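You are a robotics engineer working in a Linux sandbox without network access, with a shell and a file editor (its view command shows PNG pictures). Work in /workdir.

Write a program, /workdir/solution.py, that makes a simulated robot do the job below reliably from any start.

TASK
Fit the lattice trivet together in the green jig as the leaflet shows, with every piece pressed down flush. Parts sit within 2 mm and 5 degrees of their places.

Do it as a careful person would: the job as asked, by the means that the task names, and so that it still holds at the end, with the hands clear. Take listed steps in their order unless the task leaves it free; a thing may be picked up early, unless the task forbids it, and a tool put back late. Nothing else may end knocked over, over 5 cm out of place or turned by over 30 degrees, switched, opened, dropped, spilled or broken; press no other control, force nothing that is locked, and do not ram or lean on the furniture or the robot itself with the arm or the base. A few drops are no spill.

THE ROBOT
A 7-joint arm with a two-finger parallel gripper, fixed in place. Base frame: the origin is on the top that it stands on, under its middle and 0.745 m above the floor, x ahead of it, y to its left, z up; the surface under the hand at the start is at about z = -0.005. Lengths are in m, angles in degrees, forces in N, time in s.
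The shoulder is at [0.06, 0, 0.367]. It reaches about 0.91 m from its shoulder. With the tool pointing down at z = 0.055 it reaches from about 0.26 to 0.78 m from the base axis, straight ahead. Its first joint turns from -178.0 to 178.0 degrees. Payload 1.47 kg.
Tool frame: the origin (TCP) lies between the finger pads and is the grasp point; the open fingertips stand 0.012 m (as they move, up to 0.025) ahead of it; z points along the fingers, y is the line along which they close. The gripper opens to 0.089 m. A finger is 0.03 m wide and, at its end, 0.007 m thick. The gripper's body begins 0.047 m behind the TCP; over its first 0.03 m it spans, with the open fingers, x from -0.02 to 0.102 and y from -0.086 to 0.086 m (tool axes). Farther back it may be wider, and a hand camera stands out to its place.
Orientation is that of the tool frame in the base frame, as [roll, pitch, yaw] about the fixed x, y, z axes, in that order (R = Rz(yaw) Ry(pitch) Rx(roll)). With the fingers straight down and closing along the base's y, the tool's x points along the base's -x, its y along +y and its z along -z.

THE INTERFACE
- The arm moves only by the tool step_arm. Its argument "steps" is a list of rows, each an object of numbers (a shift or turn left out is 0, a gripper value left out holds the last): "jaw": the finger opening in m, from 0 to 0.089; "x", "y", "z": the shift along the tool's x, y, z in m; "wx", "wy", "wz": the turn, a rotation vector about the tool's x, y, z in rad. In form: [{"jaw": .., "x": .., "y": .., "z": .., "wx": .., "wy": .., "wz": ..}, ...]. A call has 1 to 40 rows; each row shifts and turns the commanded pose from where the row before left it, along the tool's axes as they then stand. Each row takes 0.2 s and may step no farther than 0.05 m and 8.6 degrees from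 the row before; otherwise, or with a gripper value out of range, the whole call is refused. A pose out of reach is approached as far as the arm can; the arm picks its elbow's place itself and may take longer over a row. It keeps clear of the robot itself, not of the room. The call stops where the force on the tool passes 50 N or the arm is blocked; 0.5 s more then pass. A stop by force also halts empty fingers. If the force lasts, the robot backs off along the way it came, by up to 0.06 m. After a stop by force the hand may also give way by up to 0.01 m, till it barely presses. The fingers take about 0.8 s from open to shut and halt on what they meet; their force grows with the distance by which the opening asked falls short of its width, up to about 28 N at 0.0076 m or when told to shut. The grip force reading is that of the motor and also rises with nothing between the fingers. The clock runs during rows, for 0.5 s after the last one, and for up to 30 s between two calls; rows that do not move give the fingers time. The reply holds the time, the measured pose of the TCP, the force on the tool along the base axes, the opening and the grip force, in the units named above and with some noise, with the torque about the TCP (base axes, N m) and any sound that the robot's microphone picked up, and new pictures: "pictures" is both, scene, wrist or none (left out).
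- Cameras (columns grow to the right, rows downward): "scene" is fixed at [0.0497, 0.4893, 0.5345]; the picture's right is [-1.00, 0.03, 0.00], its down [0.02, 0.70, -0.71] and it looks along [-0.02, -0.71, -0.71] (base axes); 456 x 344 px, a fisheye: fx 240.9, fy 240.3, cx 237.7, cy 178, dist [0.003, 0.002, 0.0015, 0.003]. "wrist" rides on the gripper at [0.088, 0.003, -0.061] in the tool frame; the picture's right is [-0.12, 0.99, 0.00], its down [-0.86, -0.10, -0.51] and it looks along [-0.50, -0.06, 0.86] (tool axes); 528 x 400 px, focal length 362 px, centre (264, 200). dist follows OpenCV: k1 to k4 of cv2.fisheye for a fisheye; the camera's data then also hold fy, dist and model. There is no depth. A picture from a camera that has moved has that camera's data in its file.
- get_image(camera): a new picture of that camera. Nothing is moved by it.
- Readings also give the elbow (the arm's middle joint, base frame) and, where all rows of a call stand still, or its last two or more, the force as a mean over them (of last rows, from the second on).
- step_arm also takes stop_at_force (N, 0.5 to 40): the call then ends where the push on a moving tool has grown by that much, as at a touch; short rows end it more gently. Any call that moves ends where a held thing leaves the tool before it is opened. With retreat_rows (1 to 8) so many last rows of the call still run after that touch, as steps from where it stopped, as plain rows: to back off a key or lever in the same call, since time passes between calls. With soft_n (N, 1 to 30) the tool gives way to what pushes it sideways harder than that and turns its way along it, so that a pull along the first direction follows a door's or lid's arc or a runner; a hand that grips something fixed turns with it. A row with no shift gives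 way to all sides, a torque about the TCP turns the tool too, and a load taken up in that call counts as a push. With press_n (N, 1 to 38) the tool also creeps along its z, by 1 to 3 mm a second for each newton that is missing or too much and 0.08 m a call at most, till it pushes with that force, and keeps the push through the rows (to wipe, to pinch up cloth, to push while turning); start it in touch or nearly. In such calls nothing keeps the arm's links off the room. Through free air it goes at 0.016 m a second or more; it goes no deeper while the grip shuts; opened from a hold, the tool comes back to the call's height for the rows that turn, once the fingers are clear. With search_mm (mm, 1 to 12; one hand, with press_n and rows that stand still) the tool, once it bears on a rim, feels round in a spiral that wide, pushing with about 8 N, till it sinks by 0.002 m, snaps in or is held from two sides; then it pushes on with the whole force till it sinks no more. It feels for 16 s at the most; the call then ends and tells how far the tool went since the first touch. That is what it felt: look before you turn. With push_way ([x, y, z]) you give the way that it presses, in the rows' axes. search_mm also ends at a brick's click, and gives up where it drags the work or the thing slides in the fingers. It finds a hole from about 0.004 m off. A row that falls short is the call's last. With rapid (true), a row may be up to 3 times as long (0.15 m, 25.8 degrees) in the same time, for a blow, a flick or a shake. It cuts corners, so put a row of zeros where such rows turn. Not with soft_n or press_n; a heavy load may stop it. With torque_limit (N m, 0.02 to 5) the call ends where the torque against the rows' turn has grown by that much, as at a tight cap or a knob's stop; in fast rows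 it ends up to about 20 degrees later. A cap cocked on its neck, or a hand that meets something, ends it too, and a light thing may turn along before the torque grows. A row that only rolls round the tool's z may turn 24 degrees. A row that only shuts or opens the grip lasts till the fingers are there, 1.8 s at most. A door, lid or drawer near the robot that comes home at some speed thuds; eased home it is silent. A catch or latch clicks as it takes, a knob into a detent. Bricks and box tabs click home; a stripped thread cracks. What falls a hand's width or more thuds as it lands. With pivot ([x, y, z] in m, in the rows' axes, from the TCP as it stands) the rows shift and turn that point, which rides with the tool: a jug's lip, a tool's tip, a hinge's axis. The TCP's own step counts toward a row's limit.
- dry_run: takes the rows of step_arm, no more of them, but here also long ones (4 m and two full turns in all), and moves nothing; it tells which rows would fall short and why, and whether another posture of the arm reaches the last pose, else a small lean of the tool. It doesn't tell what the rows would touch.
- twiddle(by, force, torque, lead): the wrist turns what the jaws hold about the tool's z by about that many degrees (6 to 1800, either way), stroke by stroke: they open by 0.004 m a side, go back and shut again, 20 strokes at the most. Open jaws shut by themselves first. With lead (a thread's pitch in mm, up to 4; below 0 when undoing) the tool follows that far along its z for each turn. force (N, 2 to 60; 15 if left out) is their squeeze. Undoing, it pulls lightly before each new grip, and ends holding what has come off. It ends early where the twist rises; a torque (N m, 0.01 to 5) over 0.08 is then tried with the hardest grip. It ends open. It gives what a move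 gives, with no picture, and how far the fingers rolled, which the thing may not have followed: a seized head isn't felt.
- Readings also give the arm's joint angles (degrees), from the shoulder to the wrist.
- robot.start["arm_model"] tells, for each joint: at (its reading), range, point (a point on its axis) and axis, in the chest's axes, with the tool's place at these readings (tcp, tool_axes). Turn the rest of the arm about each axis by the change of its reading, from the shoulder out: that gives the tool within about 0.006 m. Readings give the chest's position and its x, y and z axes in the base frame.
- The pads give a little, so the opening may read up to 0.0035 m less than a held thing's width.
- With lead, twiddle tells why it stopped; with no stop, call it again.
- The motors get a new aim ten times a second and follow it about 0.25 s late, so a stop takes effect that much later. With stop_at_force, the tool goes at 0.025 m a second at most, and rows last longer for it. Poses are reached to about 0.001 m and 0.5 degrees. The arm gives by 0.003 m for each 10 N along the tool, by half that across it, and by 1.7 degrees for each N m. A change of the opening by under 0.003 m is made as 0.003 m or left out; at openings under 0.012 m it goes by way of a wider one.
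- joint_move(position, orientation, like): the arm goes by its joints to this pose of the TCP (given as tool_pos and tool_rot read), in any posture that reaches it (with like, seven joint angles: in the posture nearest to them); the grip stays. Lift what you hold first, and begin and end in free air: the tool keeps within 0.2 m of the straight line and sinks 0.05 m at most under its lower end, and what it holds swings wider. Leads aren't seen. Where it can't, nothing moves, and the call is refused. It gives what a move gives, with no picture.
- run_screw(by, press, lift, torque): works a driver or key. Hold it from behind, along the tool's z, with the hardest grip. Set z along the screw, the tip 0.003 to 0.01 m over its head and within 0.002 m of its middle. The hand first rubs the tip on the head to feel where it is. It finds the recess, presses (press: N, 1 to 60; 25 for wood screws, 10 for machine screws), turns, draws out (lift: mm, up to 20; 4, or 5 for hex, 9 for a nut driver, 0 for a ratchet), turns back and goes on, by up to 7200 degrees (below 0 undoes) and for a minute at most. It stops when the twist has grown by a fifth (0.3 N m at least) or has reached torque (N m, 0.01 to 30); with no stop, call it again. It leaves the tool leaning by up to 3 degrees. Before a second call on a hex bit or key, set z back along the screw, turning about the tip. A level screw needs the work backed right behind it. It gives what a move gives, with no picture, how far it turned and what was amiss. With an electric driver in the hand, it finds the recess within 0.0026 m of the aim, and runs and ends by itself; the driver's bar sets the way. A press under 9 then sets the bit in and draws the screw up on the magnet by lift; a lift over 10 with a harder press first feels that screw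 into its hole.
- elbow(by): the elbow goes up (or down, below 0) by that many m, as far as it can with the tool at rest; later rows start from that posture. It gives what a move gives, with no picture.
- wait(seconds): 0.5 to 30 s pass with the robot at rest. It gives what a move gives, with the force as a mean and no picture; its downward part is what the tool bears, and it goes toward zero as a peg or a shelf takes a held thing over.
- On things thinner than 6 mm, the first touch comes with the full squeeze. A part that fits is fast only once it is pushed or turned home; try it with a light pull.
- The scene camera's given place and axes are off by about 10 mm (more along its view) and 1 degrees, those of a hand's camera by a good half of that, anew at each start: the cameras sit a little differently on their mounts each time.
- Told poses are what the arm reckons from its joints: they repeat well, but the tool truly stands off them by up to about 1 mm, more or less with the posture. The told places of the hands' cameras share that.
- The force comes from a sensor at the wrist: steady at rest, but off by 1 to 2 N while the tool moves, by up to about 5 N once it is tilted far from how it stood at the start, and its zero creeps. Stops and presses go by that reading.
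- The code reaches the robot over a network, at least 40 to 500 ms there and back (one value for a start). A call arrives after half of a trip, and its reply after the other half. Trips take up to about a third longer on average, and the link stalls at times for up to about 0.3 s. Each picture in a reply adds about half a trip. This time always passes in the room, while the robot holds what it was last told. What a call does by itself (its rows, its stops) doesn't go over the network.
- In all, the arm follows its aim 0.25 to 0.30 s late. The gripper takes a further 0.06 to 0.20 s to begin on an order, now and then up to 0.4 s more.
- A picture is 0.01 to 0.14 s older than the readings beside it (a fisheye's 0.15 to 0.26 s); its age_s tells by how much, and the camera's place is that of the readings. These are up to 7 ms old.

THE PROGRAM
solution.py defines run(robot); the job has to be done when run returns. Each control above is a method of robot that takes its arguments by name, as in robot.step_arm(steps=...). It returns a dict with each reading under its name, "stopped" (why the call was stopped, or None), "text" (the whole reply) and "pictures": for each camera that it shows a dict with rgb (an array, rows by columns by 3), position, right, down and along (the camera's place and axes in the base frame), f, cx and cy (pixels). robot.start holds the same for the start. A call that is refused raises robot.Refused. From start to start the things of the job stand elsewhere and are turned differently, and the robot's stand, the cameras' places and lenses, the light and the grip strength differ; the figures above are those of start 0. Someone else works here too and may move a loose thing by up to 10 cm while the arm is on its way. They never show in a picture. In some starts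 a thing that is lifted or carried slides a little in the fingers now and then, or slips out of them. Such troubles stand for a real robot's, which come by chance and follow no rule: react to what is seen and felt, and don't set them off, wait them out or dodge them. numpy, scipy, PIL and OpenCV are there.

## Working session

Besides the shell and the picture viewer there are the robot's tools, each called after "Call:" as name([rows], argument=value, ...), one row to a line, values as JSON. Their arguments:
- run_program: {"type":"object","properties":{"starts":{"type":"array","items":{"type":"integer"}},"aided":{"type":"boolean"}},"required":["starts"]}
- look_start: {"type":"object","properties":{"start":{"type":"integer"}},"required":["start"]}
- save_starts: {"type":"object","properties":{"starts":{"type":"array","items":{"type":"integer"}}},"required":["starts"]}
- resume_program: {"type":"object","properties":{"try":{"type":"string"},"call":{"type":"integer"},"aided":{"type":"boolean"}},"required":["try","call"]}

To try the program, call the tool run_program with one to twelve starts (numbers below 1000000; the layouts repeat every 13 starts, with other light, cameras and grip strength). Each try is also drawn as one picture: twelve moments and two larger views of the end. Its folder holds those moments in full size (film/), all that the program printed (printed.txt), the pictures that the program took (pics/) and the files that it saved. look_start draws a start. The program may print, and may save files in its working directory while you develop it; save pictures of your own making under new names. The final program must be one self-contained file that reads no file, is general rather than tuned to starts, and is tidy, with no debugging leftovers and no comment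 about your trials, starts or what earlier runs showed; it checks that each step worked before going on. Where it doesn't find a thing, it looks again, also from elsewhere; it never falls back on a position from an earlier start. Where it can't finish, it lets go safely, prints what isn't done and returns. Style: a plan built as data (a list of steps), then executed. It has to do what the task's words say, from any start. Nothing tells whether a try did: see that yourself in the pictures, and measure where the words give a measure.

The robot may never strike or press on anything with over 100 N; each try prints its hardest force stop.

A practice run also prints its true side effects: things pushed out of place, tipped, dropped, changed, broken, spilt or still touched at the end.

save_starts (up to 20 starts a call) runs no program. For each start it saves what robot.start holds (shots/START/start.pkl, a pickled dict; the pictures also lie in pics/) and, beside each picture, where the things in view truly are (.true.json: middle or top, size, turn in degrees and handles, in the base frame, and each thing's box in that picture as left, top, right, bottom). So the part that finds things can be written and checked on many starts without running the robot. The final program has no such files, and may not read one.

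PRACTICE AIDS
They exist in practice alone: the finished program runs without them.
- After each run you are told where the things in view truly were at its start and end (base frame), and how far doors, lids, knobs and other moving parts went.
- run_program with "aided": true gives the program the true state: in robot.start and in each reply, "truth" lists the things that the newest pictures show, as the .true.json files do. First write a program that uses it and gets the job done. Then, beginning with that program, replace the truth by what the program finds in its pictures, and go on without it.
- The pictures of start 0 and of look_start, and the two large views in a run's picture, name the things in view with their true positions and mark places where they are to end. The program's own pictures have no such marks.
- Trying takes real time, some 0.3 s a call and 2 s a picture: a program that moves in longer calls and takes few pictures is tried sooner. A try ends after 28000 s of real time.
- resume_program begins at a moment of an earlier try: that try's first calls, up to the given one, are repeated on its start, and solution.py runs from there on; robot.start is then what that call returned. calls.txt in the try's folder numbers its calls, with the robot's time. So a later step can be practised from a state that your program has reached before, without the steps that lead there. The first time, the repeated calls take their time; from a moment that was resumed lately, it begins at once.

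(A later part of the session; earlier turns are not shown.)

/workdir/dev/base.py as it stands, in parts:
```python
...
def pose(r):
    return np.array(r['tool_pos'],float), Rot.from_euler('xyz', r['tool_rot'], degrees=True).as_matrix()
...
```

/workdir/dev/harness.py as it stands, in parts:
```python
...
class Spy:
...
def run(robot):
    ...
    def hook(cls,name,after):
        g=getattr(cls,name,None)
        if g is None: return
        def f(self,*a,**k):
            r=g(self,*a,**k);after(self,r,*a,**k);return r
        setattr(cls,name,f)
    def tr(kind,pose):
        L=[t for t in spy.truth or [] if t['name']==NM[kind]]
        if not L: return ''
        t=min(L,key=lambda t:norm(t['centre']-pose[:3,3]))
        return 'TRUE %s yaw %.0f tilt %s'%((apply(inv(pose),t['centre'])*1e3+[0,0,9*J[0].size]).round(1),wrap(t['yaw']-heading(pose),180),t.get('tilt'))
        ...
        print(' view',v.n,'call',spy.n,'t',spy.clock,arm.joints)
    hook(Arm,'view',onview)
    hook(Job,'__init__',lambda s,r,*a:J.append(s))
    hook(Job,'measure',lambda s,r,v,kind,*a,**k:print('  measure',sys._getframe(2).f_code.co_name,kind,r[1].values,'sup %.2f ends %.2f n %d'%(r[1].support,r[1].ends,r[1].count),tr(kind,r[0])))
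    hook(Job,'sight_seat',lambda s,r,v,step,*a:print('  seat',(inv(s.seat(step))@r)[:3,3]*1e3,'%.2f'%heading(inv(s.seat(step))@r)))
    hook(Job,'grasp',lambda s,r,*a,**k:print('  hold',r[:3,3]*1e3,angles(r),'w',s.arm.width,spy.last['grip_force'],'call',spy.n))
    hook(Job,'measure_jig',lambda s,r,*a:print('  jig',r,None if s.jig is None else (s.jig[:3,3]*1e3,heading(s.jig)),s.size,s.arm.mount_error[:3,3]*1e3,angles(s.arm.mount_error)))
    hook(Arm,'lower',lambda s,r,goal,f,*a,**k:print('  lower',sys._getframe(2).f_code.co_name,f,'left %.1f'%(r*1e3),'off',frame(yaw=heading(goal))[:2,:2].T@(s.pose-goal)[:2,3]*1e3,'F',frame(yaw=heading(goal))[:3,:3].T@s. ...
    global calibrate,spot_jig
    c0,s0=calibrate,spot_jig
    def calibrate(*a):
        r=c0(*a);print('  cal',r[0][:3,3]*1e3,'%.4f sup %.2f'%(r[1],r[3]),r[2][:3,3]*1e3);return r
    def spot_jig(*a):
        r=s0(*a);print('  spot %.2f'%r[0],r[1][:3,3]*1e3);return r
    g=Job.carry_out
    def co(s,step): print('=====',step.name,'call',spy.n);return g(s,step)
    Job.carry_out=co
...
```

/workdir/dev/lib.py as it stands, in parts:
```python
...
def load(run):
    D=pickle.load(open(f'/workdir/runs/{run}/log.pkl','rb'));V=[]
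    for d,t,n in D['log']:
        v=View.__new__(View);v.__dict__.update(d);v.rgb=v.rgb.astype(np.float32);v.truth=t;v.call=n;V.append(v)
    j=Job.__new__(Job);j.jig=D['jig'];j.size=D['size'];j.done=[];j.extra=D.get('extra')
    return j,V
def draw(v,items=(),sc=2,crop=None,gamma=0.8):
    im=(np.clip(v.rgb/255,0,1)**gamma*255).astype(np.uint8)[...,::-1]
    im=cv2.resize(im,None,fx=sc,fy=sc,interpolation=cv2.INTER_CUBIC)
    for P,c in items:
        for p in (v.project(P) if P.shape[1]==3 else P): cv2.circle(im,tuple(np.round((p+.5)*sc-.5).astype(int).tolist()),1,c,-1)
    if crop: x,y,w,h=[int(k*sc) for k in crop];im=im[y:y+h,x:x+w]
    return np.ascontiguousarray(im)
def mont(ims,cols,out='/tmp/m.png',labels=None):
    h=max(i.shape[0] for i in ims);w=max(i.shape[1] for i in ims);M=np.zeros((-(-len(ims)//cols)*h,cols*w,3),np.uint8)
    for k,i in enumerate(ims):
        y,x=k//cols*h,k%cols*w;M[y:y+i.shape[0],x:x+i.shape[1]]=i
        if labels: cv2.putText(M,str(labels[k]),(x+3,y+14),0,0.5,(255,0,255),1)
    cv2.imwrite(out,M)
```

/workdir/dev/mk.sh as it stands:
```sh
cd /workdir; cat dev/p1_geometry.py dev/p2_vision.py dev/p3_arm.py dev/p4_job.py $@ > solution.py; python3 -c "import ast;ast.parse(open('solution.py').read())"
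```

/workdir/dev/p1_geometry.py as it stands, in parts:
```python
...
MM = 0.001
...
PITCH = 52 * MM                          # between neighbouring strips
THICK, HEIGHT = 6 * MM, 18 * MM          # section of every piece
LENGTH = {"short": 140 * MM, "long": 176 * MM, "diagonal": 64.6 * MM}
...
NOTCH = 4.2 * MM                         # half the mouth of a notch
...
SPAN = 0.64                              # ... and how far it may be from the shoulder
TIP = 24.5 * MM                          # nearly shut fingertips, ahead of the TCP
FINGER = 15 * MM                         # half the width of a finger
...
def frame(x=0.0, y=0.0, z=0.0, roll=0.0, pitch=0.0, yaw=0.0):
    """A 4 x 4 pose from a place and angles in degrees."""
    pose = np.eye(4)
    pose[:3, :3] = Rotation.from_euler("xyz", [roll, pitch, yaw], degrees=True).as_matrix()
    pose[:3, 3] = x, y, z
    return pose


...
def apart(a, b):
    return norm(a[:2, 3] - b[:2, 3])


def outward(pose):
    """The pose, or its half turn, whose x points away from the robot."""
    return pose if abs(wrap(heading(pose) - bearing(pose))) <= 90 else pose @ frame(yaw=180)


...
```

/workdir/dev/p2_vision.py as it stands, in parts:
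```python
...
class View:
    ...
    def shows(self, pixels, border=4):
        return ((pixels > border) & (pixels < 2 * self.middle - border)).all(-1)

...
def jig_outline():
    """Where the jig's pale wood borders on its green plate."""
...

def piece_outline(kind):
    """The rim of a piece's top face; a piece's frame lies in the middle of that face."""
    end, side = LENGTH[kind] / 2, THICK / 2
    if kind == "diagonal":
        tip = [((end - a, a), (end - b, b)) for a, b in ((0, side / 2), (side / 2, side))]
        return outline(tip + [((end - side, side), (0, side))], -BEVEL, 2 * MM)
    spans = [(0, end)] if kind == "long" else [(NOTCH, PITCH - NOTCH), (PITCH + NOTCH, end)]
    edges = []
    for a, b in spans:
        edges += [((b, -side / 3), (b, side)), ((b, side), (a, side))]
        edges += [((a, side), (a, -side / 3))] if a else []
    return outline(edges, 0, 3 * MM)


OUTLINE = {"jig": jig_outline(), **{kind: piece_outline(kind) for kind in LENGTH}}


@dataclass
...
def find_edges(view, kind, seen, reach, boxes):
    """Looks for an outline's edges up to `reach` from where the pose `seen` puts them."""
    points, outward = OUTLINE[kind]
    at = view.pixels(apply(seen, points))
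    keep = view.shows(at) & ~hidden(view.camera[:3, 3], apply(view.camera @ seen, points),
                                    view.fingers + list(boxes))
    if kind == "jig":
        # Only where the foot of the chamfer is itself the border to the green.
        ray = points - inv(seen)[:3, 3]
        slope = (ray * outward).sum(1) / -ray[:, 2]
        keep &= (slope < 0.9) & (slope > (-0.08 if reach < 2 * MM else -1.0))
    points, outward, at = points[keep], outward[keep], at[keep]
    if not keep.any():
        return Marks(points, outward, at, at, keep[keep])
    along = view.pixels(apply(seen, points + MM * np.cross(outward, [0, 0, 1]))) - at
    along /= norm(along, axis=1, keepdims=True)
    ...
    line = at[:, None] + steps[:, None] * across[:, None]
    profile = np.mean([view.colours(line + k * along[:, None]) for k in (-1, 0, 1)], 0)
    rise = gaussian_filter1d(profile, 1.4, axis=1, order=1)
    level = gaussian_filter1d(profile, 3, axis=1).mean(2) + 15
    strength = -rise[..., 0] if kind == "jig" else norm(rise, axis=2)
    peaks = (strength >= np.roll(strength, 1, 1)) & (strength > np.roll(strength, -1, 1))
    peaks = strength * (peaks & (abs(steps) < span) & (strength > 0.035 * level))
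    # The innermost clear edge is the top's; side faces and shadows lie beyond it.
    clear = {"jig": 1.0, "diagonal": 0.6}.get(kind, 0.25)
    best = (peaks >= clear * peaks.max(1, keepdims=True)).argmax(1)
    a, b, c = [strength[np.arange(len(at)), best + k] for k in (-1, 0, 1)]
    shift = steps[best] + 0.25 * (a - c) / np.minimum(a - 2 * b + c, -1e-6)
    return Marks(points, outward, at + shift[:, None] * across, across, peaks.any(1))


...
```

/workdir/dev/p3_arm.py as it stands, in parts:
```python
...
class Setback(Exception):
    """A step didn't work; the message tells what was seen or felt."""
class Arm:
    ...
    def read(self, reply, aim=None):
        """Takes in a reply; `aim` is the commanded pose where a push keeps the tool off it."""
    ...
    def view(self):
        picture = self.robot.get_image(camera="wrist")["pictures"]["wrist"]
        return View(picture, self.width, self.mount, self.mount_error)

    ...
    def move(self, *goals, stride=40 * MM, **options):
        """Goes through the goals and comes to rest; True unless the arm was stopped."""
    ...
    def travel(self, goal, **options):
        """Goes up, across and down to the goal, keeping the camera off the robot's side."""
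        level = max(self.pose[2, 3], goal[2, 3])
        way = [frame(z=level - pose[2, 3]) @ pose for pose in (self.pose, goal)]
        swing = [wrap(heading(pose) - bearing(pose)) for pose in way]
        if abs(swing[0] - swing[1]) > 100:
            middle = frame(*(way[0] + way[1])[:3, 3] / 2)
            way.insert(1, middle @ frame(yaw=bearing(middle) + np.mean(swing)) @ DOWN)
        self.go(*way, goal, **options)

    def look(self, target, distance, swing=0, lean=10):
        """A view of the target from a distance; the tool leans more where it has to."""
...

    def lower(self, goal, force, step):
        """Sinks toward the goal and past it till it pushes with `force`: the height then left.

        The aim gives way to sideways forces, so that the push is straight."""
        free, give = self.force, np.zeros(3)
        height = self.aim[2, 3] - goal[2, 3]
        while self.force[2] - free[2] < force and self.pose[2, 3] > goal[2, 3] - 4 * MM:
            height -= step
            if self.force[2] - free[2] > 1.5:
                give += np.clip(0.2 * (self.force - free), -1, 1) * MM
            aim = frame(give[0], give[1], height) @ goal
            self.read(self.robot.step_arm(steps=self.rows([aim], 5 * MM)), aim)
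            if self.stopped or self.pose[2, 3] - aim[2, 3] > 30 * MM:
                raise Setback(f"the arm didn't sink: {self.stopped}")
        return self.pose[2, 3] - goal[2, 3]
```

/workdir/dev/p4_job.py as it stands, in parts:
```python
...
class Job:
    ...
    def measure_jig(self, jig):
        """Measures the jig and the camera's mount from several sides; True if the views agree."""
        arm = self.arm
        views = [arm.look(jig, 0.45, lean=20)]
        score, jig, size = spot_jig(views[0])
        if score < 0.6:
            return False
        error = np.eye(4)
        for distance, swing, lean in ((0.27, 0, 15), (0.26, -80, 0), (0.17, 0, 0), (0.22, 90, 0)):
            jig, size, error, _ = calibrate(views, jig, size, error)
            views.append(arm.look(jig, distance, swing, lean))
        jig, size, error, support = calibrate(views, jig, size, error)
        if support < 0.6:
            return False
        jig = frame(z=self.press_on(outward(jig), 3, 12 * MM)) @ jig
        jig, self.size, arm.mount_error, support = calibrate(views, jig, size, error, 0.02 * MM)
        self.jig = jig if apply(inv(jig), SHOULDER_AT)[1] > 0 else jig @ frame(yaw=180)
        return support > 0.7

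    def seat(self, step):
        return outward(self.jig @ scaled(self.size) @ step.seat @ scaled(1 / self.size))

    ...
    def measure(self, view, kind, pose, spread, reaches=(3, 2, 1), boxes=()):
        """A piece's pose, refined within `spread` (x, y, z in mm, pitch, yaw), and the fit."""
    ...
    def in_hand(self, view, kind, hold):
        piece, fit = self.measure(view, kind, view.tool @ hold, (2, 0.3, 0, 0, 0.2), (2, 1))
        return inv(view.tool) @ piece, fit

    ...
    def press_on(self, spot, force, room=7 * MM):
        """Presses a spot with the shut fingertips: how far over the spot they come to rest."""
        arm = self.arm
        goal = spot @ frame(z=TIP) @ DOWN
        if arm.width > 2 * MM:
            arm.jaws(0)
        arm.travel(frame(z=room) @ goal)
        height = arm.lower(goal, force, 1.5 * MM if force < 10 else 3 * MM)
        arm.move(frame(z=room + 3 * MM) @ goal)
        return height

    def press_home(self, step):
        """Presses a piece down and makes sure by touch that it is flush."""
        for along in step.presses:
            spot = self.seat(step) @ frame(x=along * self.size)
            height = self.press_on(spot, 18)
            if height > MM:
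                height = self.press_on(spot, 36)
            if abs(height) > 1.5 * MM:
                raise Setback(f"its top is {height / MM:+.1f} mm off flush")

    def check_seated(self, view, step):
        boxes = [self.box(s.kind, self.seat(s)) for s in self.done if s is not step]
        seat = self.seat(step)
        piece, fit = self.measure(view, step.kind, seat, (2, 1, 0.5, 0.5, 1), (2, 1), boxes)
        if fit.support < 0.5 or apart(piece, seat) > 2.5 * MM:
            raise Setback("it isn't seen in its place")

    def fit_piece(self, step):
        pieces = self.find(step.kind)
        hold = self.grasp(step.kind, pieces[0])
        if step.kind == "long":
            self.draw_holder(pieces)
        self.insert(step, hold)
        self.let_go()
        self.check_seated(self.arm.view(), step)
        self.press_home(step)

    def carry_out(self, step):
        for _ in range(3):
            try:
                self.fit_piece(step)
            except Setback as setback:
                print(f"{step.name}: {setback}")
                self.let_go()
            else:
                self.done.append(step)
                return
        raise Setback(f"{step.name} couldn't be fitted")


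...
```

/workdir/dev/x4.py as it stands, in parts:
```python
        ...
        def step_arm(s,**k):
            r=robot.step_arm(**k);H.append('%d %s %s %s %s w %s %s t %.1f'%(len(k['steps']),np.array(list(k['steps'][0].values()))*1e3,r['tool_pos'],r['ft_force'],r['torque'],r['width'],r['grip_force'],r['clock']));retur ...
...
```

View /tmp/m.png

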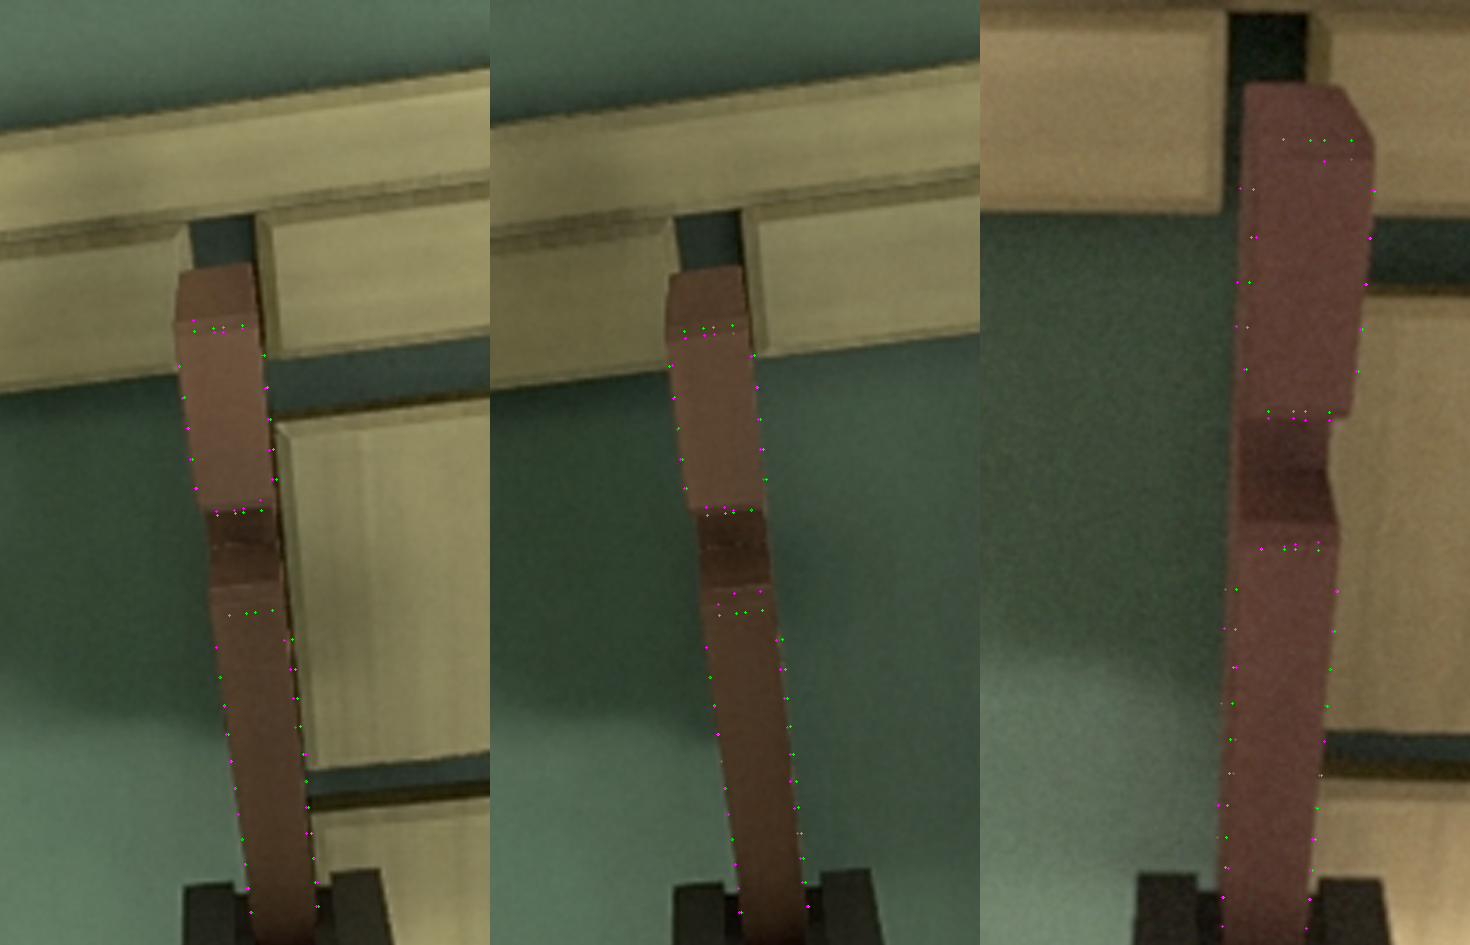

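```bash
cd /workdir && cat > dev/ed.py <<'E'
def sub(f,*pairs):
    f='/workdir/dev/'+f;s=open(f).read()
    for a,b in zip(pairs[::2],pairs[1::2]):
        assert s.count(a)==1,(f,s.count(a),a)
        s=s.replace(a,b)
    open(f,'w').write(s)
E
python3 - <<'E'
exec(open('/workdir/dev/ed.py').read())
sub('p2_vision.py',
'''def piece_outline(kind):
    """The rim of a piece's top face; a piece's frame lies in the middle of that face."""''',
'''def piece_outline(kind, notched):
    """The rim of a piece's top face; a piece's frame lies in the middle of that face."""''',
'''spans = [(0, end)] if kind == "long" else [(NOTCH, PITCH - NOTCH), (PITCH + NOTCH, end)]''',
'''spans = [(NOTCH, PITCH - NOTCH), (PITCH + NOTCH, end)] if notched else [(0, end)]''',
'''OUTLINE = {"jig": jig_outline(), **{kind: piece_outline(kind) for kind in LENGTH}}''',
'''OUTLINE = {"jig": jig_outline(),
           **{kind: piece_outline(kind, kind == "short") for kind in LENGTH},
           **{"held " + kind: piece_outline(kind, False) for kind in LENGTH}}''',
'''    points, outward = OUTLINE[kind]
''','''    points, outward = OUTLINE[kind]
    if kind.startswith("held"):
        # In free air the silhouette is clearest: the foot of every face that shows.
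        shown = ((inv(seen)[:3, 3] - points) * outward).sum(1, keepdims=True) > 0
        points = np.where(shown, points * [1, 1, -1] - [0, 0, HEIGHT], points)
''',
'''clear = {"jig": 1.0, "diagonal": 0.6}.get(kind, 0.25)''','''clear = {"short": 0.25, "long": 0.25, "diagonal": 0.6}.get(kind, 1.0)''')
sub('p3_arm.py','''level = max(self.pose[2, 3], goal[2, 3])
        way = [frame(z=level - pose[2, 3]) @ pose''','''low, high = sorted((self.pose[2, 3], goal[2, 3]))
        level = min(high, low + 50 * MM)
        way = [frame(z=max(0.0, level - pose[2, 3])) @ pose''',
'''    def lower(self''','''    def press(self, force):
        """Creeps along the fingers till they push with `force`, giving way sideways."""
        self.read(self.robot.step_arm(steps=[{}] * 8, press_n=force, soft_n=2))

    def lower(self''')
sub('p4_job.py','''        height = arm.lower(goal, force, 1.5 * MM if force < 10 else 3 * MM)
        arm.move(frame(z=room + 3 * MM) @ goal)
''','''        arm.press(force)
        height = arm.pose[2, 3] - goal[2, 3]
        arm.move(frame(z=room + force * GIVE) @ arm.pose)
''',"self.press_on(outward(jig), 3, 12 * MM)","self.press_on(outward(jig), 8, 12 * MM)","self.press_on(spot, 18)","self.press_on(spot, 20)",
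'self.measure(view, kind, view.tool @ hold, (2, 0.3, 0, 0, 0.2), (2, 1))','self.measure(view, "held " + kind, view.tool @ hold, (2, 0.3, 0, 0, 0.2), (2, 1))',
'''        self.check_seated(self.arm.view(), step)
        self.press_home(step)
''','''        if not self.seated(self.arm.view(), step):
            raise Setback("it isn't seen in its place")
''',"def check_seated","def seated",'''        if fit.support < 0.5 or apart(piece, seat) > 2.5 * MM:
            raise Setback("it isn't seen in its place")
''','''        return fit.support > 0.5 and apart(piece, seat) < 2.5 * MM
''','''        for _ in range(3):
            try:
                self.fit_piece(step)
''','''        for attempt in range(2):
            try:
                if not attempt:
                    self.fit_piece(step)
                elif not self.seated(self.arm.look(self.seat(step), 0.25), step):
                    self.arm.look(self.seat(step), 0.45)
                    break
                self.press_home(step)
''')
sub('p1_geometry.py','TIP = 24.5','''GIVE = 0.55 * MM                         # how far the tool lags its aim for each newton
TIP = 24.5''')
sub('harness.py',"NM[kind]]","NM[kind.split()[-1]]]","    global calibrate","""    hook(Job,'press_on',lambda s,r,spot,f,*a:print('  press',f,'%.1f'%(r*1e3),'call',spy.n))
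    global calibrate""")
E
sh dev/mk.sh dev/harness.py
```

```text
(no output)
```

Call:
run_program(starts=[0,1,2,3,4,5], aided=true)

```text
start 0: the program ran to its end; ended at 223 s after 125 calls; force stops 0; side effects: none; picture: runs/018_start0/film.png
truly, at the start (base frame, m): short trivet strip middle [0.634, -0.098, 0.014], turned -172.0 degrees; long trivet strip middle [0.728, -0.383, 0.014], turned 21.0 degrees; short trivet strip middle [0.64, -0.143, 0.014], turned -172.0 degrees; long trivet strip middle [0.744, -0.425, 0.014], turned 21.0 degrees; short trivet strip middle [0.641, -0.188, 0.014], turned -172.0 degrees; long trivet strip middle [0.761, -0.467, 0.014], turned 21.0 degrees
truly, at the end (base frame, m): short trivet strip middle [0.436, -0.351, 0.016], turned 94.0 degrees; long trivet strip middle [0.728, -0.383, 0.014], turned 21.0 degrees; short trivet strip middle [0.488, -0.348, 0.016], turned 94.0 degrees; long trivet strip middle [0.744, -0.425, 0.014], turned 21.0 degrees; short trivet strip middle [0.54, -0.345, 0.016], turned 94.0 degrees; long trivet strip middle [0.761, -0.467, 0.014], turned 21.0 degrees; pale diagonal middle [0.262, -0.23, 0.014], turned 10.0 degrees; pale diagonal middle [0.27, -0.275, 0.014], turned 10.0 degrees; pale diagonal middle [0.278, -0.319, 0.014], turned 9.0 degrees; pale diagonal middle [0.286, -0.363, 0.014], turned -169.0 degrees; leaflet middle [0.426, -0.566, 0.128], turned -179.0 degrees
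long strip 1: the piece isn't where it was seen
Stopped: long strip 1 couldn't be fitted. Not done: long strip 1, long strip 2, long strip 3, diagonal 1, diagonal 2, diagonal 3, diagonal 4.

start 1: the program ran to its end; ended at 394 s after 218 calls; force stops 0; side effects: none; picture: runs/018_start1/film.png
truly, at the start (base frame, m): short trivet strip middle [0.649, -0.16, 0.012], turned 166.0 degrees; long trivet strip middle [0.742, -0.436, 0.012], turned -33.0 degrees; short trivet strip middle [0.638, -0.204, 0.012], turned 166.0 degrees; long trivet strip middle [0.717, -0.474, 0.012], turned -33.0 degrees; short trivet strip middle [0.627, -0.249, 0.012], turned 166.0 degrees; long trivet strip middle [0.692, -0.513, 0.012], turned -33.0 degrees; pale diagonal middle [0.263, -0.15, 0.012], turned -10.0 degrees; pale diagonal middle [0.255, -0.195, 0.012], turned -10.0 degrees; pale diagonal middle [0.247, -0.24, 0.012], turned -10.0 degrees; pale diagonal middle [0.24, -0.286, 0.012], turned -10.0 degrees; short strip holder middle [0.638, -0.204, 0.0], turned 166.0 degrees; diagonal holder middle [0.251, -0.218, 0.0], turned 170.0 degrees
truly, at the end (base frame, m): short trivet strip middle [0.388, -0.398, 0.014], turned 87.0 degrees; long trivet strip middle [0.753, -0.412, 0.012], turned -35.0 degrees; short trivet strip middle [0.441, -0.401, 0.014], turned 87.0 degrees; long trivet strip middle [0.438, -0.454, 0.014], turned -3.0 degrees; short trivet strip middle [0.494, -0.404, 0.014], turned 87.0 degrees; long trivet strip middle [0.441, -0.401, 0.014], turned -3.0 degrees; pale diagonal middle [0.263, -0.15, 0.012], turned -10.0 degrees; pale diagonal middle [0.255, -0.195, 0.012], turned -10.0 degrees; pale diagonal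 middle [0.247, -0.24, 0.012], turned -10.0 degrees; pale diagonal middle [0.24, -0.286, 0.012], turned -10.0 degrees; leaflet middle [0.356, -0.622, 0.116], turned 178.0 degrees
long strip 3: the piece isn't where it was seen
Stopped: long strip 3 couldn't be fitted. Not done: long strip 3, diagonal 1, diagonal 2, diagonal 3, diagonal 4.

start 2: the program ran to its end; ended at 727 s after 392 calls; force stops 0; side effects: none; picture: runs/018_start2/film.png
truly, at the start (base frame, m): short trivet strip middle [0.691, -0.203, 0.014], turned 180.0 degrees; long trivet strip middle [0.622, -0.462, 0.014], turned 21.0 degrees; short trivet strip middle [0.691, -0.249, 0.014], turned 180.0 degrees; long trivet strip middle [0.638, -0.504, 0.014], turned 21.0 degrees; short trivet strip middle [0.69, -0.294, 0.014], turned 180.0 degrees; long trivet strip middle [0.654, -0.547, 0.014], turned 21.0 degrees; pale diagonal middle [0.163, -0.265, 0.014], turned 21.0 degrees; pale diagonal middle [0.179, -0.308, 0.014], turned 21.0 degrees; pale diagonal middle [0.195, -0.351, 0.014], turned 21.0 degrees; pale diagonal middle [0.211, -0.394, 0.014], turned 21.0 degrees; diagonal holder middle [0.187, -0.33, 0.002], turned -159.0 degrees; leaflet middle [0.233, -0.612, 0.126], turned 172.0 degrees
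truly, at the end (base frame, m): short trivet strip middle [0.375, -0.414, 0.016], turned 84.0 degrees; long trivet strip middle [0.427, -0.419, 0.016], turned -6.0 degrees; short trivet strip middle [0.427, -0.42, 0.016], turned 84.0 degrees; long trivet strip middle [0.433, -0.367, 0.016], turned -6.0 degrees; short trivet strip middle [0.48, -0.425, 0.016], turned 84.0 degrees; long trivet strip middle [0.421, -0.472, 0.016], turned -6.0 degrees; pale diagonal middle [0.404, -0.39, 0.016], turned -142.0 degrees; pale diagonal middle [0.451, -0.449, 0.016], turned -141.0 degrees; pale diagonal middle [0.457, -0.396, 0.016], turned 128.0 degrees; pale diagonal middle [0.398, -0.443, 0.016], turned 129.0 degrees; leaflet middle [0.233, -0.612, 0.126], turned 172.0 degrees; long strip holder middle [0.633, -0.475, 0.002], turned -174.0 degrees; diagonal holder middle [0.187, -0.33, 0.002], turned -159.0 degrees; short strip holder middle [0.691, -0.249, 0.002], turned 180.0 degrees
The trivet is fitted together and pressed flush.

start 3: the program ran to its end; ended at 695 s after 405 calls; force stops 2, the hardest at 50 N; side effects: none; picture: runs/018_start3/film.png
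truly, at the start (base frame, m): short trivet strip middle [0.6, -0.118, 0.018], turned 164.0 degrees; long trivet strip middle [0.678, -0.414, 0.018], turned 6.0 degrees; short trivet strip middle [0.588, -0.16, 0.018], turned 164.0 degrees; long trivet strip middle [0.683, -0.458, 0.018], turned 6.0 degrees; short trivet strip middle [0.576, -0.203, 0.018], turned 164.0 degrees; long trivet strip middle [0.688, -0.502, 0.018], turned 6.0 degrees; pale diagonal middle [0.254, -0.306, 0.018], turned -47.0 degrees; pale diagonal middle [0.222, -0.336, 0.018], turned -47.0 degrees; pale diagonal middle [0.19, -0.367, 0.018], turned -47.0 degrees; pale diagonal middle [0.158, -0.397, 0.018], turned -47.0 degrees; short strip holder middle [0.588, -0.16, 0.008], turned 164.0 degrees; diagonal holder middle [0.206, -0.351, 0.008], turned 133.0 degrees
truly, at the end (base frame, m): short trivet strip middle [0.459, -0.392, 0.02], turned 89.0 degrees; long trivet strip middle [0.459, -0.392, 0.02], turned -1.0 degrees; short trivet strip middle [0.408, -0.391, 0.02], turned 89.0 degrees; long trivet strip middle [0.458, -0.443, 0.02], turned -1.0 degrees; short trivet strip middle [0.509, -0.393, 0.02], turned 89.0 degrees; long trivet strip middle [0.46, -0.342, 0.02], turned -1.0 degrees; pale diagonal middle [0.484, -0.419, 0.02], turned 44.0 degrees; pale diagonal middle [0.485, -0.368, 0.02], turned -47.0 degrees; pale diagonal middle [0.433, -0.418, 0.02], turned -46.0 degrees; pale diagonal middle [0.434, -0.367, 0.02], turned 44.0 degrees; leaflet middle [0.334, -0.598, 0.127], turned -178.0 degrees; diagonal holder middle [0.206, -0.351, 0.008], turned 133.0 degrees; long strip holder middle [0.682, -0.428, 0.008], turned 176.0 degrees; short strip holder middle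 [0.588, -0.16, 0.008], turned 164.0 degrees; worn sleeve middle [0.024, -0.34, 0.037], turned -169.0 degrees
The trivet is fitted together and pressed flush.

start 4: the program ran to its end; ended at 189 s after 117 calls; force stops 1, the hardest at 50 N; side effects: none; picture: runs/018_start4/film.png
truly, at the start (base frame, m): short trivet strip middle [0.163, 0.613, 0.017], turned -76.0 degrees; long trivet strip middle [0.406, 0.678, 0.017], turned 77.0 degrees; short trivet strip middle [0.205, 0.623, 0.017], turned -76.0 degrees; long trivet strip middle [0.448, 0.668, 0.017], turned 77.0 degrees; short trivet strip middle [0.247, 0.633, 0.017], turned -76.0 degrees; long trivet strip middle [0.49, 0.658, 0.017], turned 77.0 degrees; pale diagonal middle [0.188, 0.207, 0.017], turned 76.0 degrees; pale diagonal middle [0.23, 0.197, 0.017], turned 76.0 degrees; pale diagonal middle [0.272, 0.187, 0.017], turned 76.0 degrees; pale diagonal middle [0.314, 0.177, 0.017], turned 76.0 degrees; leaflet middle [0.576, 0.354, 0.122], turned -96.0 degrees; diagonal holder middle [0.251, 0.192, 0.007], turned -104.0 degrees; short strip holder middle [0.205, 0.623, 0.007], turned -76.0 degrees; long strip holder middle [0.448, 0.668, 0.007], turned -103.0 degrees
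truly, at the end (base frame, m): short trivet strip middle [0.365, 0.355, 0.019], turned 177.0 degrees; long trivet strip middle [0.406, 0.678, 0.017], turned 77.0 degrees; short trivet strip middle [0.367, 0.405, 0.019], turned 177.0 degrees; long trivet strip middle [0.448, 0.668, 0.017], turned 77.0 degrees; short trivet strip middle [0.291, 0.595, 0.002], turned -91.0 degrees; long trivet strip middle [0.49, 0.658, 0.017], turned 77.0 degrees; pale diagonal middle [0.188, 0.207, 0.017], turned 76.0 degrees; pale diagonal middle [0.23, 0.197, 0.017], turned 76.0 degrees; pale diagonal middle [0.272, 0.187, 0.017], turned 76.0 degrees; pale diagonal middle [0.314, 0.177, 0.017], turned 76.0 degrees; leaflet middle [0.576, 0.354, 0.122], turned -96.0 degrees
short strip 3: the arm stopped: stopped in row 10: the held thing left the tool; the commanded pose is now the measured one
Stopped: short strip 3 couldn't be fitted. Not done: short strip 3, long strip 1, long strip 2, long strip 3, diagonal 1, diagonal 2, diagonal 3, diagonal 4.

start 5: the program ran to its end; ended at 74 s after 38 calls; force stops 0; side effects: none; picture: runs/018_start5/film.png
truly, at the start (base frame, m): short trivet strip middle [0.602, -0.087, 0.014], turned -157.0 degrees; long trivet strip middle [0.729, -0.269, 0.014], turned 3.0 degrees; short trivet strip middle [0.608, -0.132, 0.014], turned -157.0 degrees; long trivet strip middle [0.732, -0.311, 0.014], turned 3.0 degrees; short trivet strip middle [0.635, -0.165, 0.014], turned -157.0 degrees; long trivet strip middle [0.734, -0.354, 0.014], turned 3.0 degrees; pale diagonal middle [0.247, -0.259, 0.014], turned -4.0 degrees; pale diagonal middle [0.244, -0.302, 0.014], turned -4.0 degrees; pale diagonal middle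 [0.241, -0.344, 0.014], turned -4.0 degrees; short strip holder middle [0.618, -0.126, 0.003], turned -157.0 degrees
truly, at the end (base frame, m): short trivet strip middle [0.602, -0.087, 0.014], turned -157.0 degrees; long trivet strip middle [0.729, -0.269, 0.014], turned 3.0 degrees; short trivet strip middle [0.608, -0.132, 0.014], turned -157.0 degrees; long trivet strip middle [0.732, -0.311, 0.014], turned 3.0 degrees; short trivet strip middle [0.635, -0.165, 0.014], turned -157.0 degrees; long trivet strip middle [0.734, -0.354, 0.014], turned 3.0 degrees; pale diagonal middle [0.247, -0.259, 0.014], turned -4.0 degrees; pale diagonal middle [0.244, -0.302, 0.014], turned -4.0 degrees; pale diagonal middle [0.241, -0.344, 0.014], turned -4.0 degrees; pale diagonal middle [0.238, -0.387, 0.014], turned -4.0 degrees; leaflet middle [0.426, -0.55, 0.126], turned -177.0 degrees
short strip 1: the piece isn't where it was seen
Stopped: short strip 1 couldn't be fitted. Not done: short strip 1, short strip 2, short strip 3, long strip 1, long strip 2, long strip 3, diagonal 1, diagonal 2, diagonal 3, diagonal 4.
```

```bash
cd /workdir; for s in 0 1 5; do echo "## $s"; grep -B6 "isn't where" runs/018_start$s/out.txt | cut -c1-150; done; for s in 3 4; do echo "## $s"; grep -B2 -A2 '!!' runs/018_start$s/out.txt | cut -c1-150; done; echo; grep -E "in_hand|lower|press|seat " runs/018_start3/out.txt | cut -c1-150
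```

```text
## 0
  measure pieces_at long [-1.88  1.23 -0.29  0.   -0.44] sup 0.90 ends 1.00 n 124 TRUE [-0.1 -0.7  0.3] yaw -1 tilt 0
  measure pieces_at long [ 0.23  2.68  0.02  0.   -0.4 ] sup 0.99 ends 1.00 n 91 TRUE [0.3 0.1 0. ] yaw -1 tilt 0
  measure pieces_at long [ 1.34  0.81  0.02  0.   -1.37] sup 0.59 ends 1.00 n 56 TRUE [  80.7 -166.7    0. ] yaw 12 tilt 0
  measure pieces_at long [-0.18 -1.42 -0.03  0.   -3.1 ] sup 0.11 ends 0.00 n 110 TRUE [   9.1 -166.     0.1] yaw 18 tilt 0
 view 22 call 115 t 205.5 [0.2, 54.4, -28.2, 83.7, 30.2, 49.6, -46.2]
  measure grasp long [-0.97 -5.13  0.01  0.   -4.85] sup 0.23 ends 0.00 n 124 TRUE [  95.  -154.1   -0. ] yaw 17 tilt 0
long strip 1: the piece isn't where it was seen
## 1
  measure pieces_at long [ 0.9   0.67 -0.12  0.   -0.28] sup 0.59 ends 0.38 n 119 TRUE [134.2  86.9   2.6] yaw -3 tilt 0
  measure pieces_at long [-0.41  0.21 -0.08  0.    0.29] sup 0.78 ends 0.50 n 117 TRUE [-16.3  57.2   2.6] yaw 1 tilt 0
  measure pieces_at long [ 0.01  0.54 -0.02  0.   -0.43] sup 0.48 ends 0.00 n 124 TRUE [235.   99.4   2.5] yaw -1 tilt 0
  measure pieces_at long [ 2.48  0.06 -0.17  0.    0.74] sup 0.56 ends 0.75 n 124 TRUE [147.5  93.8   2.6] yaw -24 tilt 0
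 view 34 call 208 t 375.9 [-29.7, 55.7, -42.3, 91.8, 45.4, 50.3, -89.5]
  measure grasp long [ 0.12  1.97 -0.13  0.   -1.56] sup 0.44 ends 0.00 n 124 TRUE [131.7  88.5   2.7] yaw -1 tilt 0
long strip 3: the piece isn't where it was seen
## 5
  measure pieces_at short [ 0.17 -1.14 -0.17  0.    3.47] sup 0.60 ends 0.70 n 80 TRUE [-0.7  4.6  0.2] yaw -4 tilt 0
  measure pieces_at short [ 1.65 -0.26  0.    0.    3.22] sup 0.41 ends 0.14 n 105 TRUE [ -8.8 150.8   0.1] yaw 20 tilt 0
  measure pieces_at short [ 2.57  2.01 -0.02  0.   -0.51] sup 0.48 ends 0.29 n 105 TRUE [-19.  108.5   0.1] yaw 20 tilt 0
  measure pieces_at short [-1.57  3.37 -0.02  0.    7.43] sup 0.79 ends 0.25 n 56 TRUE [-72.9 151.    0.1] yaw 20 tilt 0
 view 9 call 28 t 58.2 [0.8, 37.8, -10.7, 108.2, 11.3, 35.1, -44.5]
  measure grasp short [-0.19 -0.   -0.08  0.    0.12] sup 0.23 ends 0.34 n 112 TRUE [-0.5  4.6  0.3] yaw -5 tilt 0
short strip 1: the piece isn't where it was seen
## 3
  measure seated long [-0.03 -0.4  -0.13  0.26 -0.04] sup 1.00 ends 1.00 n 118 TRUE [-0.4 -0.5  0. ] yaw 0 tilt 0
  press 20 -0.4 call 169
   !! 171 stopped in row 4: the force on the tool passed its limit at 50 N (the readings are from after the stop); the commanded pose is now the measu
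  press 20 -0.3 call 172
  press 20 -0.5 call 175
--
  measure seated long [ 0.3  -0.63  0.02  0.27  0.  ] sup 0.99 ends 1.00 n 115 TRUE [-0.7  0.2 -0.1] yaw 0 tilt 0
  press 20 -0.4 call 210
   !! 212 stopped in row 4: the force on the tool passed its limit at 50 N (the readings are from after the stop); the commanded pose is now the measu
  press 20 -0.1 call 213
  press 20 -0.3 call 216
## 4
 view 10 call 45 t 82.9 [56.4, 25.6, -6.7, 128.5, 6.9, 26.1, 46.9]
  measure seated short [ 0.46  0.1   0.15 -0.37 -0.02] sup 0.95 ends 0.91 n 112 TRUE [-0.5 -0.  -0.2] yaw -0 tilt 0
   !! 48 stopped in row 4: the force on the tool passed its limit at 50 N (the readings are from after the stop); the commanded pose is now the measur
  press 20 -0.1 call 49
===== short strip 2 call 49
--
  measure grasp short [-0.32 -0.11 -0.02  0.   -0.09] sup 0.88 ends 0.75 n 112 TRUE [-0.3  0.5  0.4] yaw 0 tilt 0
  hold [ 0.09  0.   14.66] [180.    0.1   0. ] w 0.0056 27.0 call 105
   !! 107 stopped in row 10: the held thing left the tool; the commanded pose is now the measured one
short strip 3: the arm stopped: stopped in row 10: the held thing left the tool; the commanded pose is now the measured one
 view 17 call 112 t 181.5 [52.6, 17.6, 1.4, 120.4, 0.0, 31.8, -1.7]

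  press 8 1.2 call 19
  measure in_hand held short [-0.26 -0.06  0.    0.   -0.07] sup 0.60 ends 1.00 n 43 TRUE [0.4 0.4 0.2] yaw 0 tilt 1
  seat [-0.01 -0.3  -0.09] 0.00
  lower insert 4.5 left 4.6 off [0.66 0.6 ] F [-2.75 -2.26  7.2 ] T [-0.1   0.08  0.05] call 38
  lower insert 4.5 left 3.9 off [0.87 0.28] F [-0.07 -1.6   5.4 ] T [-0.09  0.24  0.08] call 44
  lower insert 4.5 left 4.6 off [-0.34  0.7 ] F [-2.68 -0.86  5.1 ] T [-0.05 -0.23 -0.01] call 49
  lower insert 4.5 left -0.0 off [0.69 0.5 ] F [-0.72  1.09  4.7 ] T [ 0.   -0.06  0.06] call 58
  press 20 -0.5 call 66
  measure in_hand held short [ 0.14  0.1   0.    0.   -0.2 ] sup 0.71 ends 1.00 n 41 TRUE [1.  0.3 1.1] yaw 0 tilt 0
  seat [-0.15 -0.01 -0.31] -0.01
  lower insert 4.5 left -0.3 off [-0.1   0.06] F [-2.57 -1.65  8.8 ] T [-0.09  0.12  0.  ] call 87
  press 20 -0.6 call 95
  measure in_hand held short [ 0.03  0.04  0.    0.   -0.11] sup 0.71 ends 1.00 n 42 TRUE [0.8 0.1 0.5] yaw 0 tilt 1
  seat [-0.29  0.4  -0.31] 0.03
  lower insert 4.5 left 4.7 off [0.68 0.31] F [-2.73 -3.45  8.7 ] T [-0.14  0.02  0.04] call 113
  lower insert 4.5 left -0.0 off [0.78 0.09] F [-1.25 -2.73  8.  ] T [-0.14  0.13  0.04] call 122
  press 20 -0.8 call 130
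  measure in_hand held long [ 0.01  0.01  0.    0.   -0.04] sup 0.52 ends 0.00 n 61 TRUE [-0.4  0.4  0.2] yaw 0 tilt 0
  seat [-0.42 -0.17 -0.38] -0.00
  lower insert 4.5 left 0.3 off [0.33 0.02] F [-1.69  4.26  9.4 ] T [ 0.   -0.15  0.18] call 161
  press 20 -0.4 call 169
  press 20 -0.3 call 172
  press 20 -0.5 call 175
  measure in_hand held long [ 0.01 -0.01  0.    0.    0.06] sup 0.51 ends 0.00 n 59 TRUE [-0.2  0.   0.4] yaw 0 tilt 1
  seat [-0.04 -0.32 -0.42] 0.05
  lower insert 4.5 left 0.6 off [ 0.21 -0.25] F [-0.65  2.29  5.7 ] T [0.01 0.39 0.06] call 202
  press 20 -0.4 call 210
  press 20 -0.1 call 213
  press 20 -0.3 call 216
  measure in_hand held long [ 0.02  0.15  0.    0.   -0.12] sup 0.69 ends 0.00 n 64 TRUE [ 0.3 -0.9  0.5] yaw 0 tilt 0
  seat [-0.24  0.24 -0.25] -0.05
  lower insert 4.5 left 0.1 off [-0.09 -0.29] F [-1.55  2.17  6.  ] T [-0.05  0.18 -0.07] call 243
  press 20 -0.5 call 251
  press 20 -0.3 call 254
  press 20 -0.5 call 257
  measure in_hand held diagonal [ 0.09 -0.    0.    0.   -0.04] sup 1.00 ends 1.00 n 26 TRUE [-0.3  0.1  0.5] yaw 0 tilt 0
  seat [-0.26 -0.25 -0.31] -0.02
  lower insert 4.5 left 0.2 off [ 0.03 -0.62] F [1.14 2.64 5.4 ] T [ 0.1   0.14 -0.06] call 289
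  press 20 -1.0 call 297
  measure in_hand held diagonal [-0.51 -0.18  0.    0.   -0.07] sup 0.92 ends 1.00 n 25 TRUE [ 0.4 -0.5  0.9] yaw -0 tilt 1
  seat [-0.38  0.36 -0.57] 0.14
  lower insert 4.5 left 0.4 off [ 0.5  -0.23] F [-1.21  0.19  4.4 ] T [-0.05  0.2   0.01] call 324
  press 20 -1.0 call 332
  measure in_hand held diagonal [ 0.12 -0.2   0.    0.    0.01] sup 0.84 ends 0.80 n 25 TRUE [-0.2 -0.4 -0.5] yaw 0 tilt 1
  seat [ 0.49  0.18 -0.01] 0.18
  lower insert 4.5 left 0.5 off [ 0.19 -0.43] F [-1.84 -0.04  5.5 ] T [-0.03  0.1   0.03] call 359
  press 20 0.1 call 367
  measure in_hand held diagonal [-0.12  0.19  0.    0.    0.21] sup 0.88 ends 1.00 n 25 TRUE [-0.2  0.6 -0. ] yaw -1 tilt 2
  seat [-0.03 -0.39  0.48] -0.04
  lower insert 4.5 left 0.2 off [ 0.09 -0.4 ] F [-1.04  1.81  7.  ] T [ 0.12 -0.14  0.06] call 395
  press 20 -0.1 call 403
The trivet is fitted together and pressed flush.
```

```bash
cd /workdir && cat > dev/show.py <<'E'
exec(open('/workdir/dev/lib.py').read())
cols,sc=int(sys.argv[1]),float(sys.argv[2]);ims=[];lab=[]
for a in sys.argv[3:]:
    r,ks=a.split(':');j,V=load(r)
    for k in ks.split(','): ims.append(draw(V[int(k)],sc=sc));lab.append(r+':'+k)
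mont(ims,cols,labels=lab)
E
python3 dev/show.py 3 1 018_start0:21 018_start1:33 018_start5:8,9 018_start4:17,18
```

```text
(no output)
```

View /tmp/m.png

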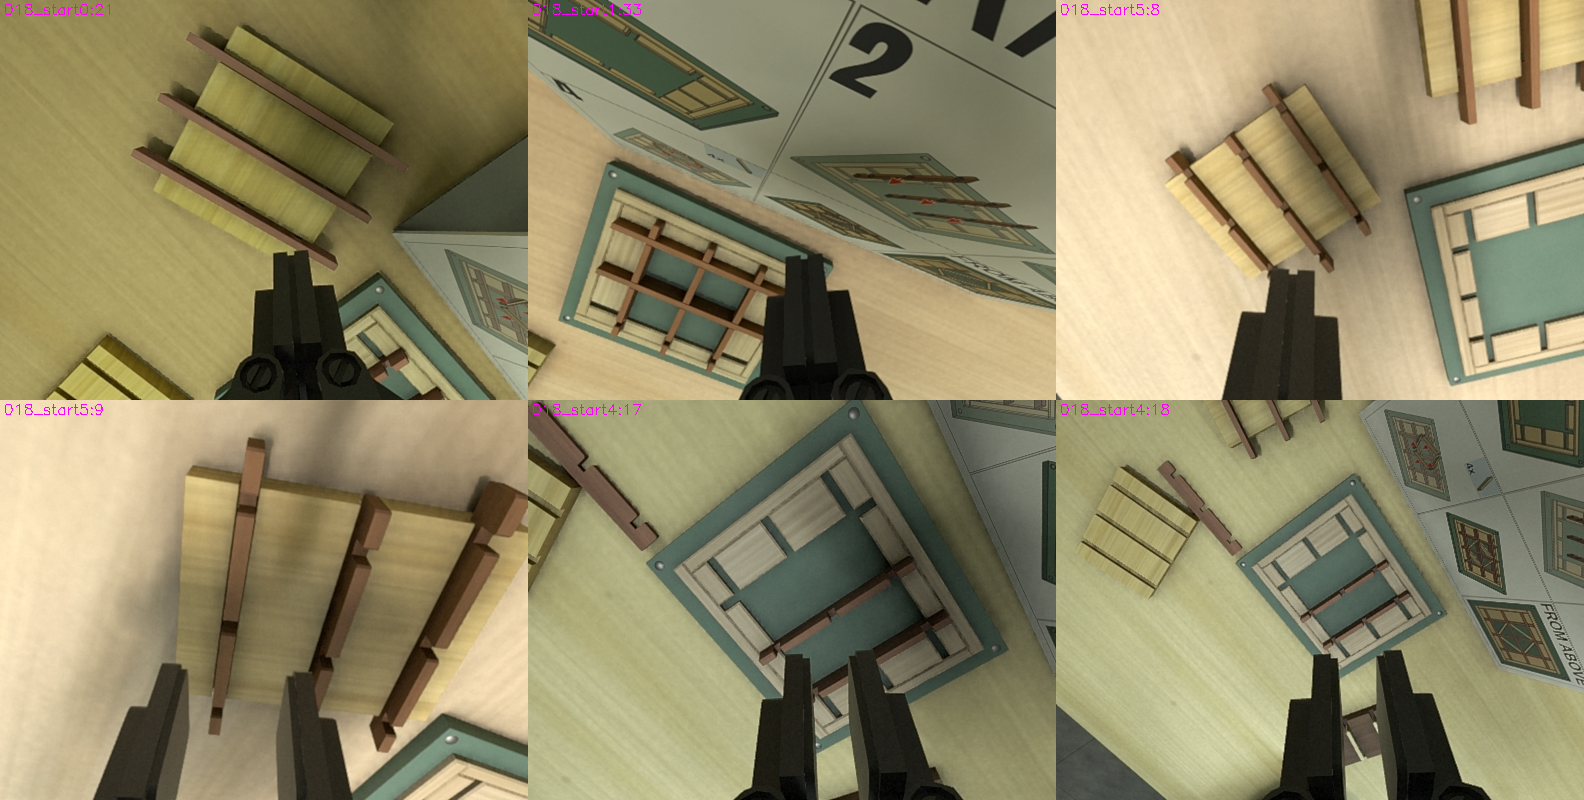

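```bash
cd /workdir && grep -A12 "long strip 3" runs/018_start1/out.txt | head -16 | cut -c1-150; cat > /tmp/a.py <<'E'
exec(open('dev/lib.py').read())
ims=[]
def g(a,lo,hi): return cv2.cvtColor((np.clip((a-lo)/(hi-lo),0,1)*255).astype(np.uint8),cv2.COLOR_GRAY2BGR)
P=[load(r)[1][k].rgb for r,k in (('018_start5',8),('018_start0',21),('018_start4',18))]+[pickle.load(open(f'data/survey{s}.pkl','rb'))['log'][k]['pictures']['wrist']['rgb'].astype(np.float32) for s,k in ((6,9),(10,10),(11,0))]
for rgb in P:
    L=np.log(cv2.GaussianBlur(rgb,(0,0),1)+8)
    ims+=[cv2.resize(i,None,fx=.5,fy=.5,interpolation=cv2.INTER_AREA) for i in (rgb[...,::-1].astype(np.uint8),g(L[...,0]-L[...,1]-np.median(L[...,0]-L[...,1]),-.1,.4),g(L@[1,-1.5,.5]-np.median(L@[1,-1.5,.5]),-.15,.45))]
mont(ims,6)
E
python3 /tmp/a.py
```

```text
===== long strip 3 call 195
 view 29 call 197 t 352.5 [-9.8, 64.6, -46.6, 58.4, 51.2, 53.9, -21.1]
  measure pieces_at long [ 0.01  0.28  0.02  0.   -0.89] sup 0.86 ends 0.00 n 120 TRUE [-19.8   0.8   0.5] yaw -0 tilt 0
 view 30 call 199 t 356.4 [16.3, 35.0, -64.3, 88.1, 40.5, 58.4, -24.6]
 view 31 call 201 t 360.9 [-7.4, 65.3, -48.3, 58.4, 52.8, 53.9, -21.8]
  measure pieces_at long [ 0.01  0.16 -0.07  0.   -1.02] sup 0.72 ends 0.00 n 120 TRUE [-22.    0.8   0.6] yaw 0 tilt 0
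 view 32 call 203 t 365.8 [7.1, 33.4, -74.4, 126.1, 49.2, 44.1, -35.2]
 view 33 call 205 t 369.7 [-19.7, 52.8, -57.2, 86.4, 51.8, 57.8, -28.3]
  measure pieces_at long [ 0.9   0.67 -0.12  0.   -0.28] sup 0.59 ends 0.38 n 119 TRUE [134.2  86.9   2.6] yaw -3 tilt 0
  measure pieces_at long [-0.41  0.21 -0.08  0.    0.29] sup 0.78 ends 0.50 n 117 TRUE [-16.3  57.2   2.6] yaw 1 tilt 0
  measure pieces_at long [ 0.01  0.54 -0.02  0.   -0.43] sup 0.48 ends 0.00 n 124 TRUE [235.   99.4   2.5] yaw -1 tilt 0
  measure pieces_at long [ 2.48  0.06 -0.17  0.    0.74] sup 0.56 ends 0.75 n 124 TRUE [147.5  93.8   2.6] yaw -24 tilt 0
 view 34 call 208 t 375.9 [-29.7, 55.7, -42.3, 91.8, 45.4, 50.3, -89.5]
--
long strip 3: the piece isn't where it was seen
 view 35 call 213 t 384.8 [21.8, 30.1, -67.3, 125.4, 45.3, 40.3, -32.8]
```

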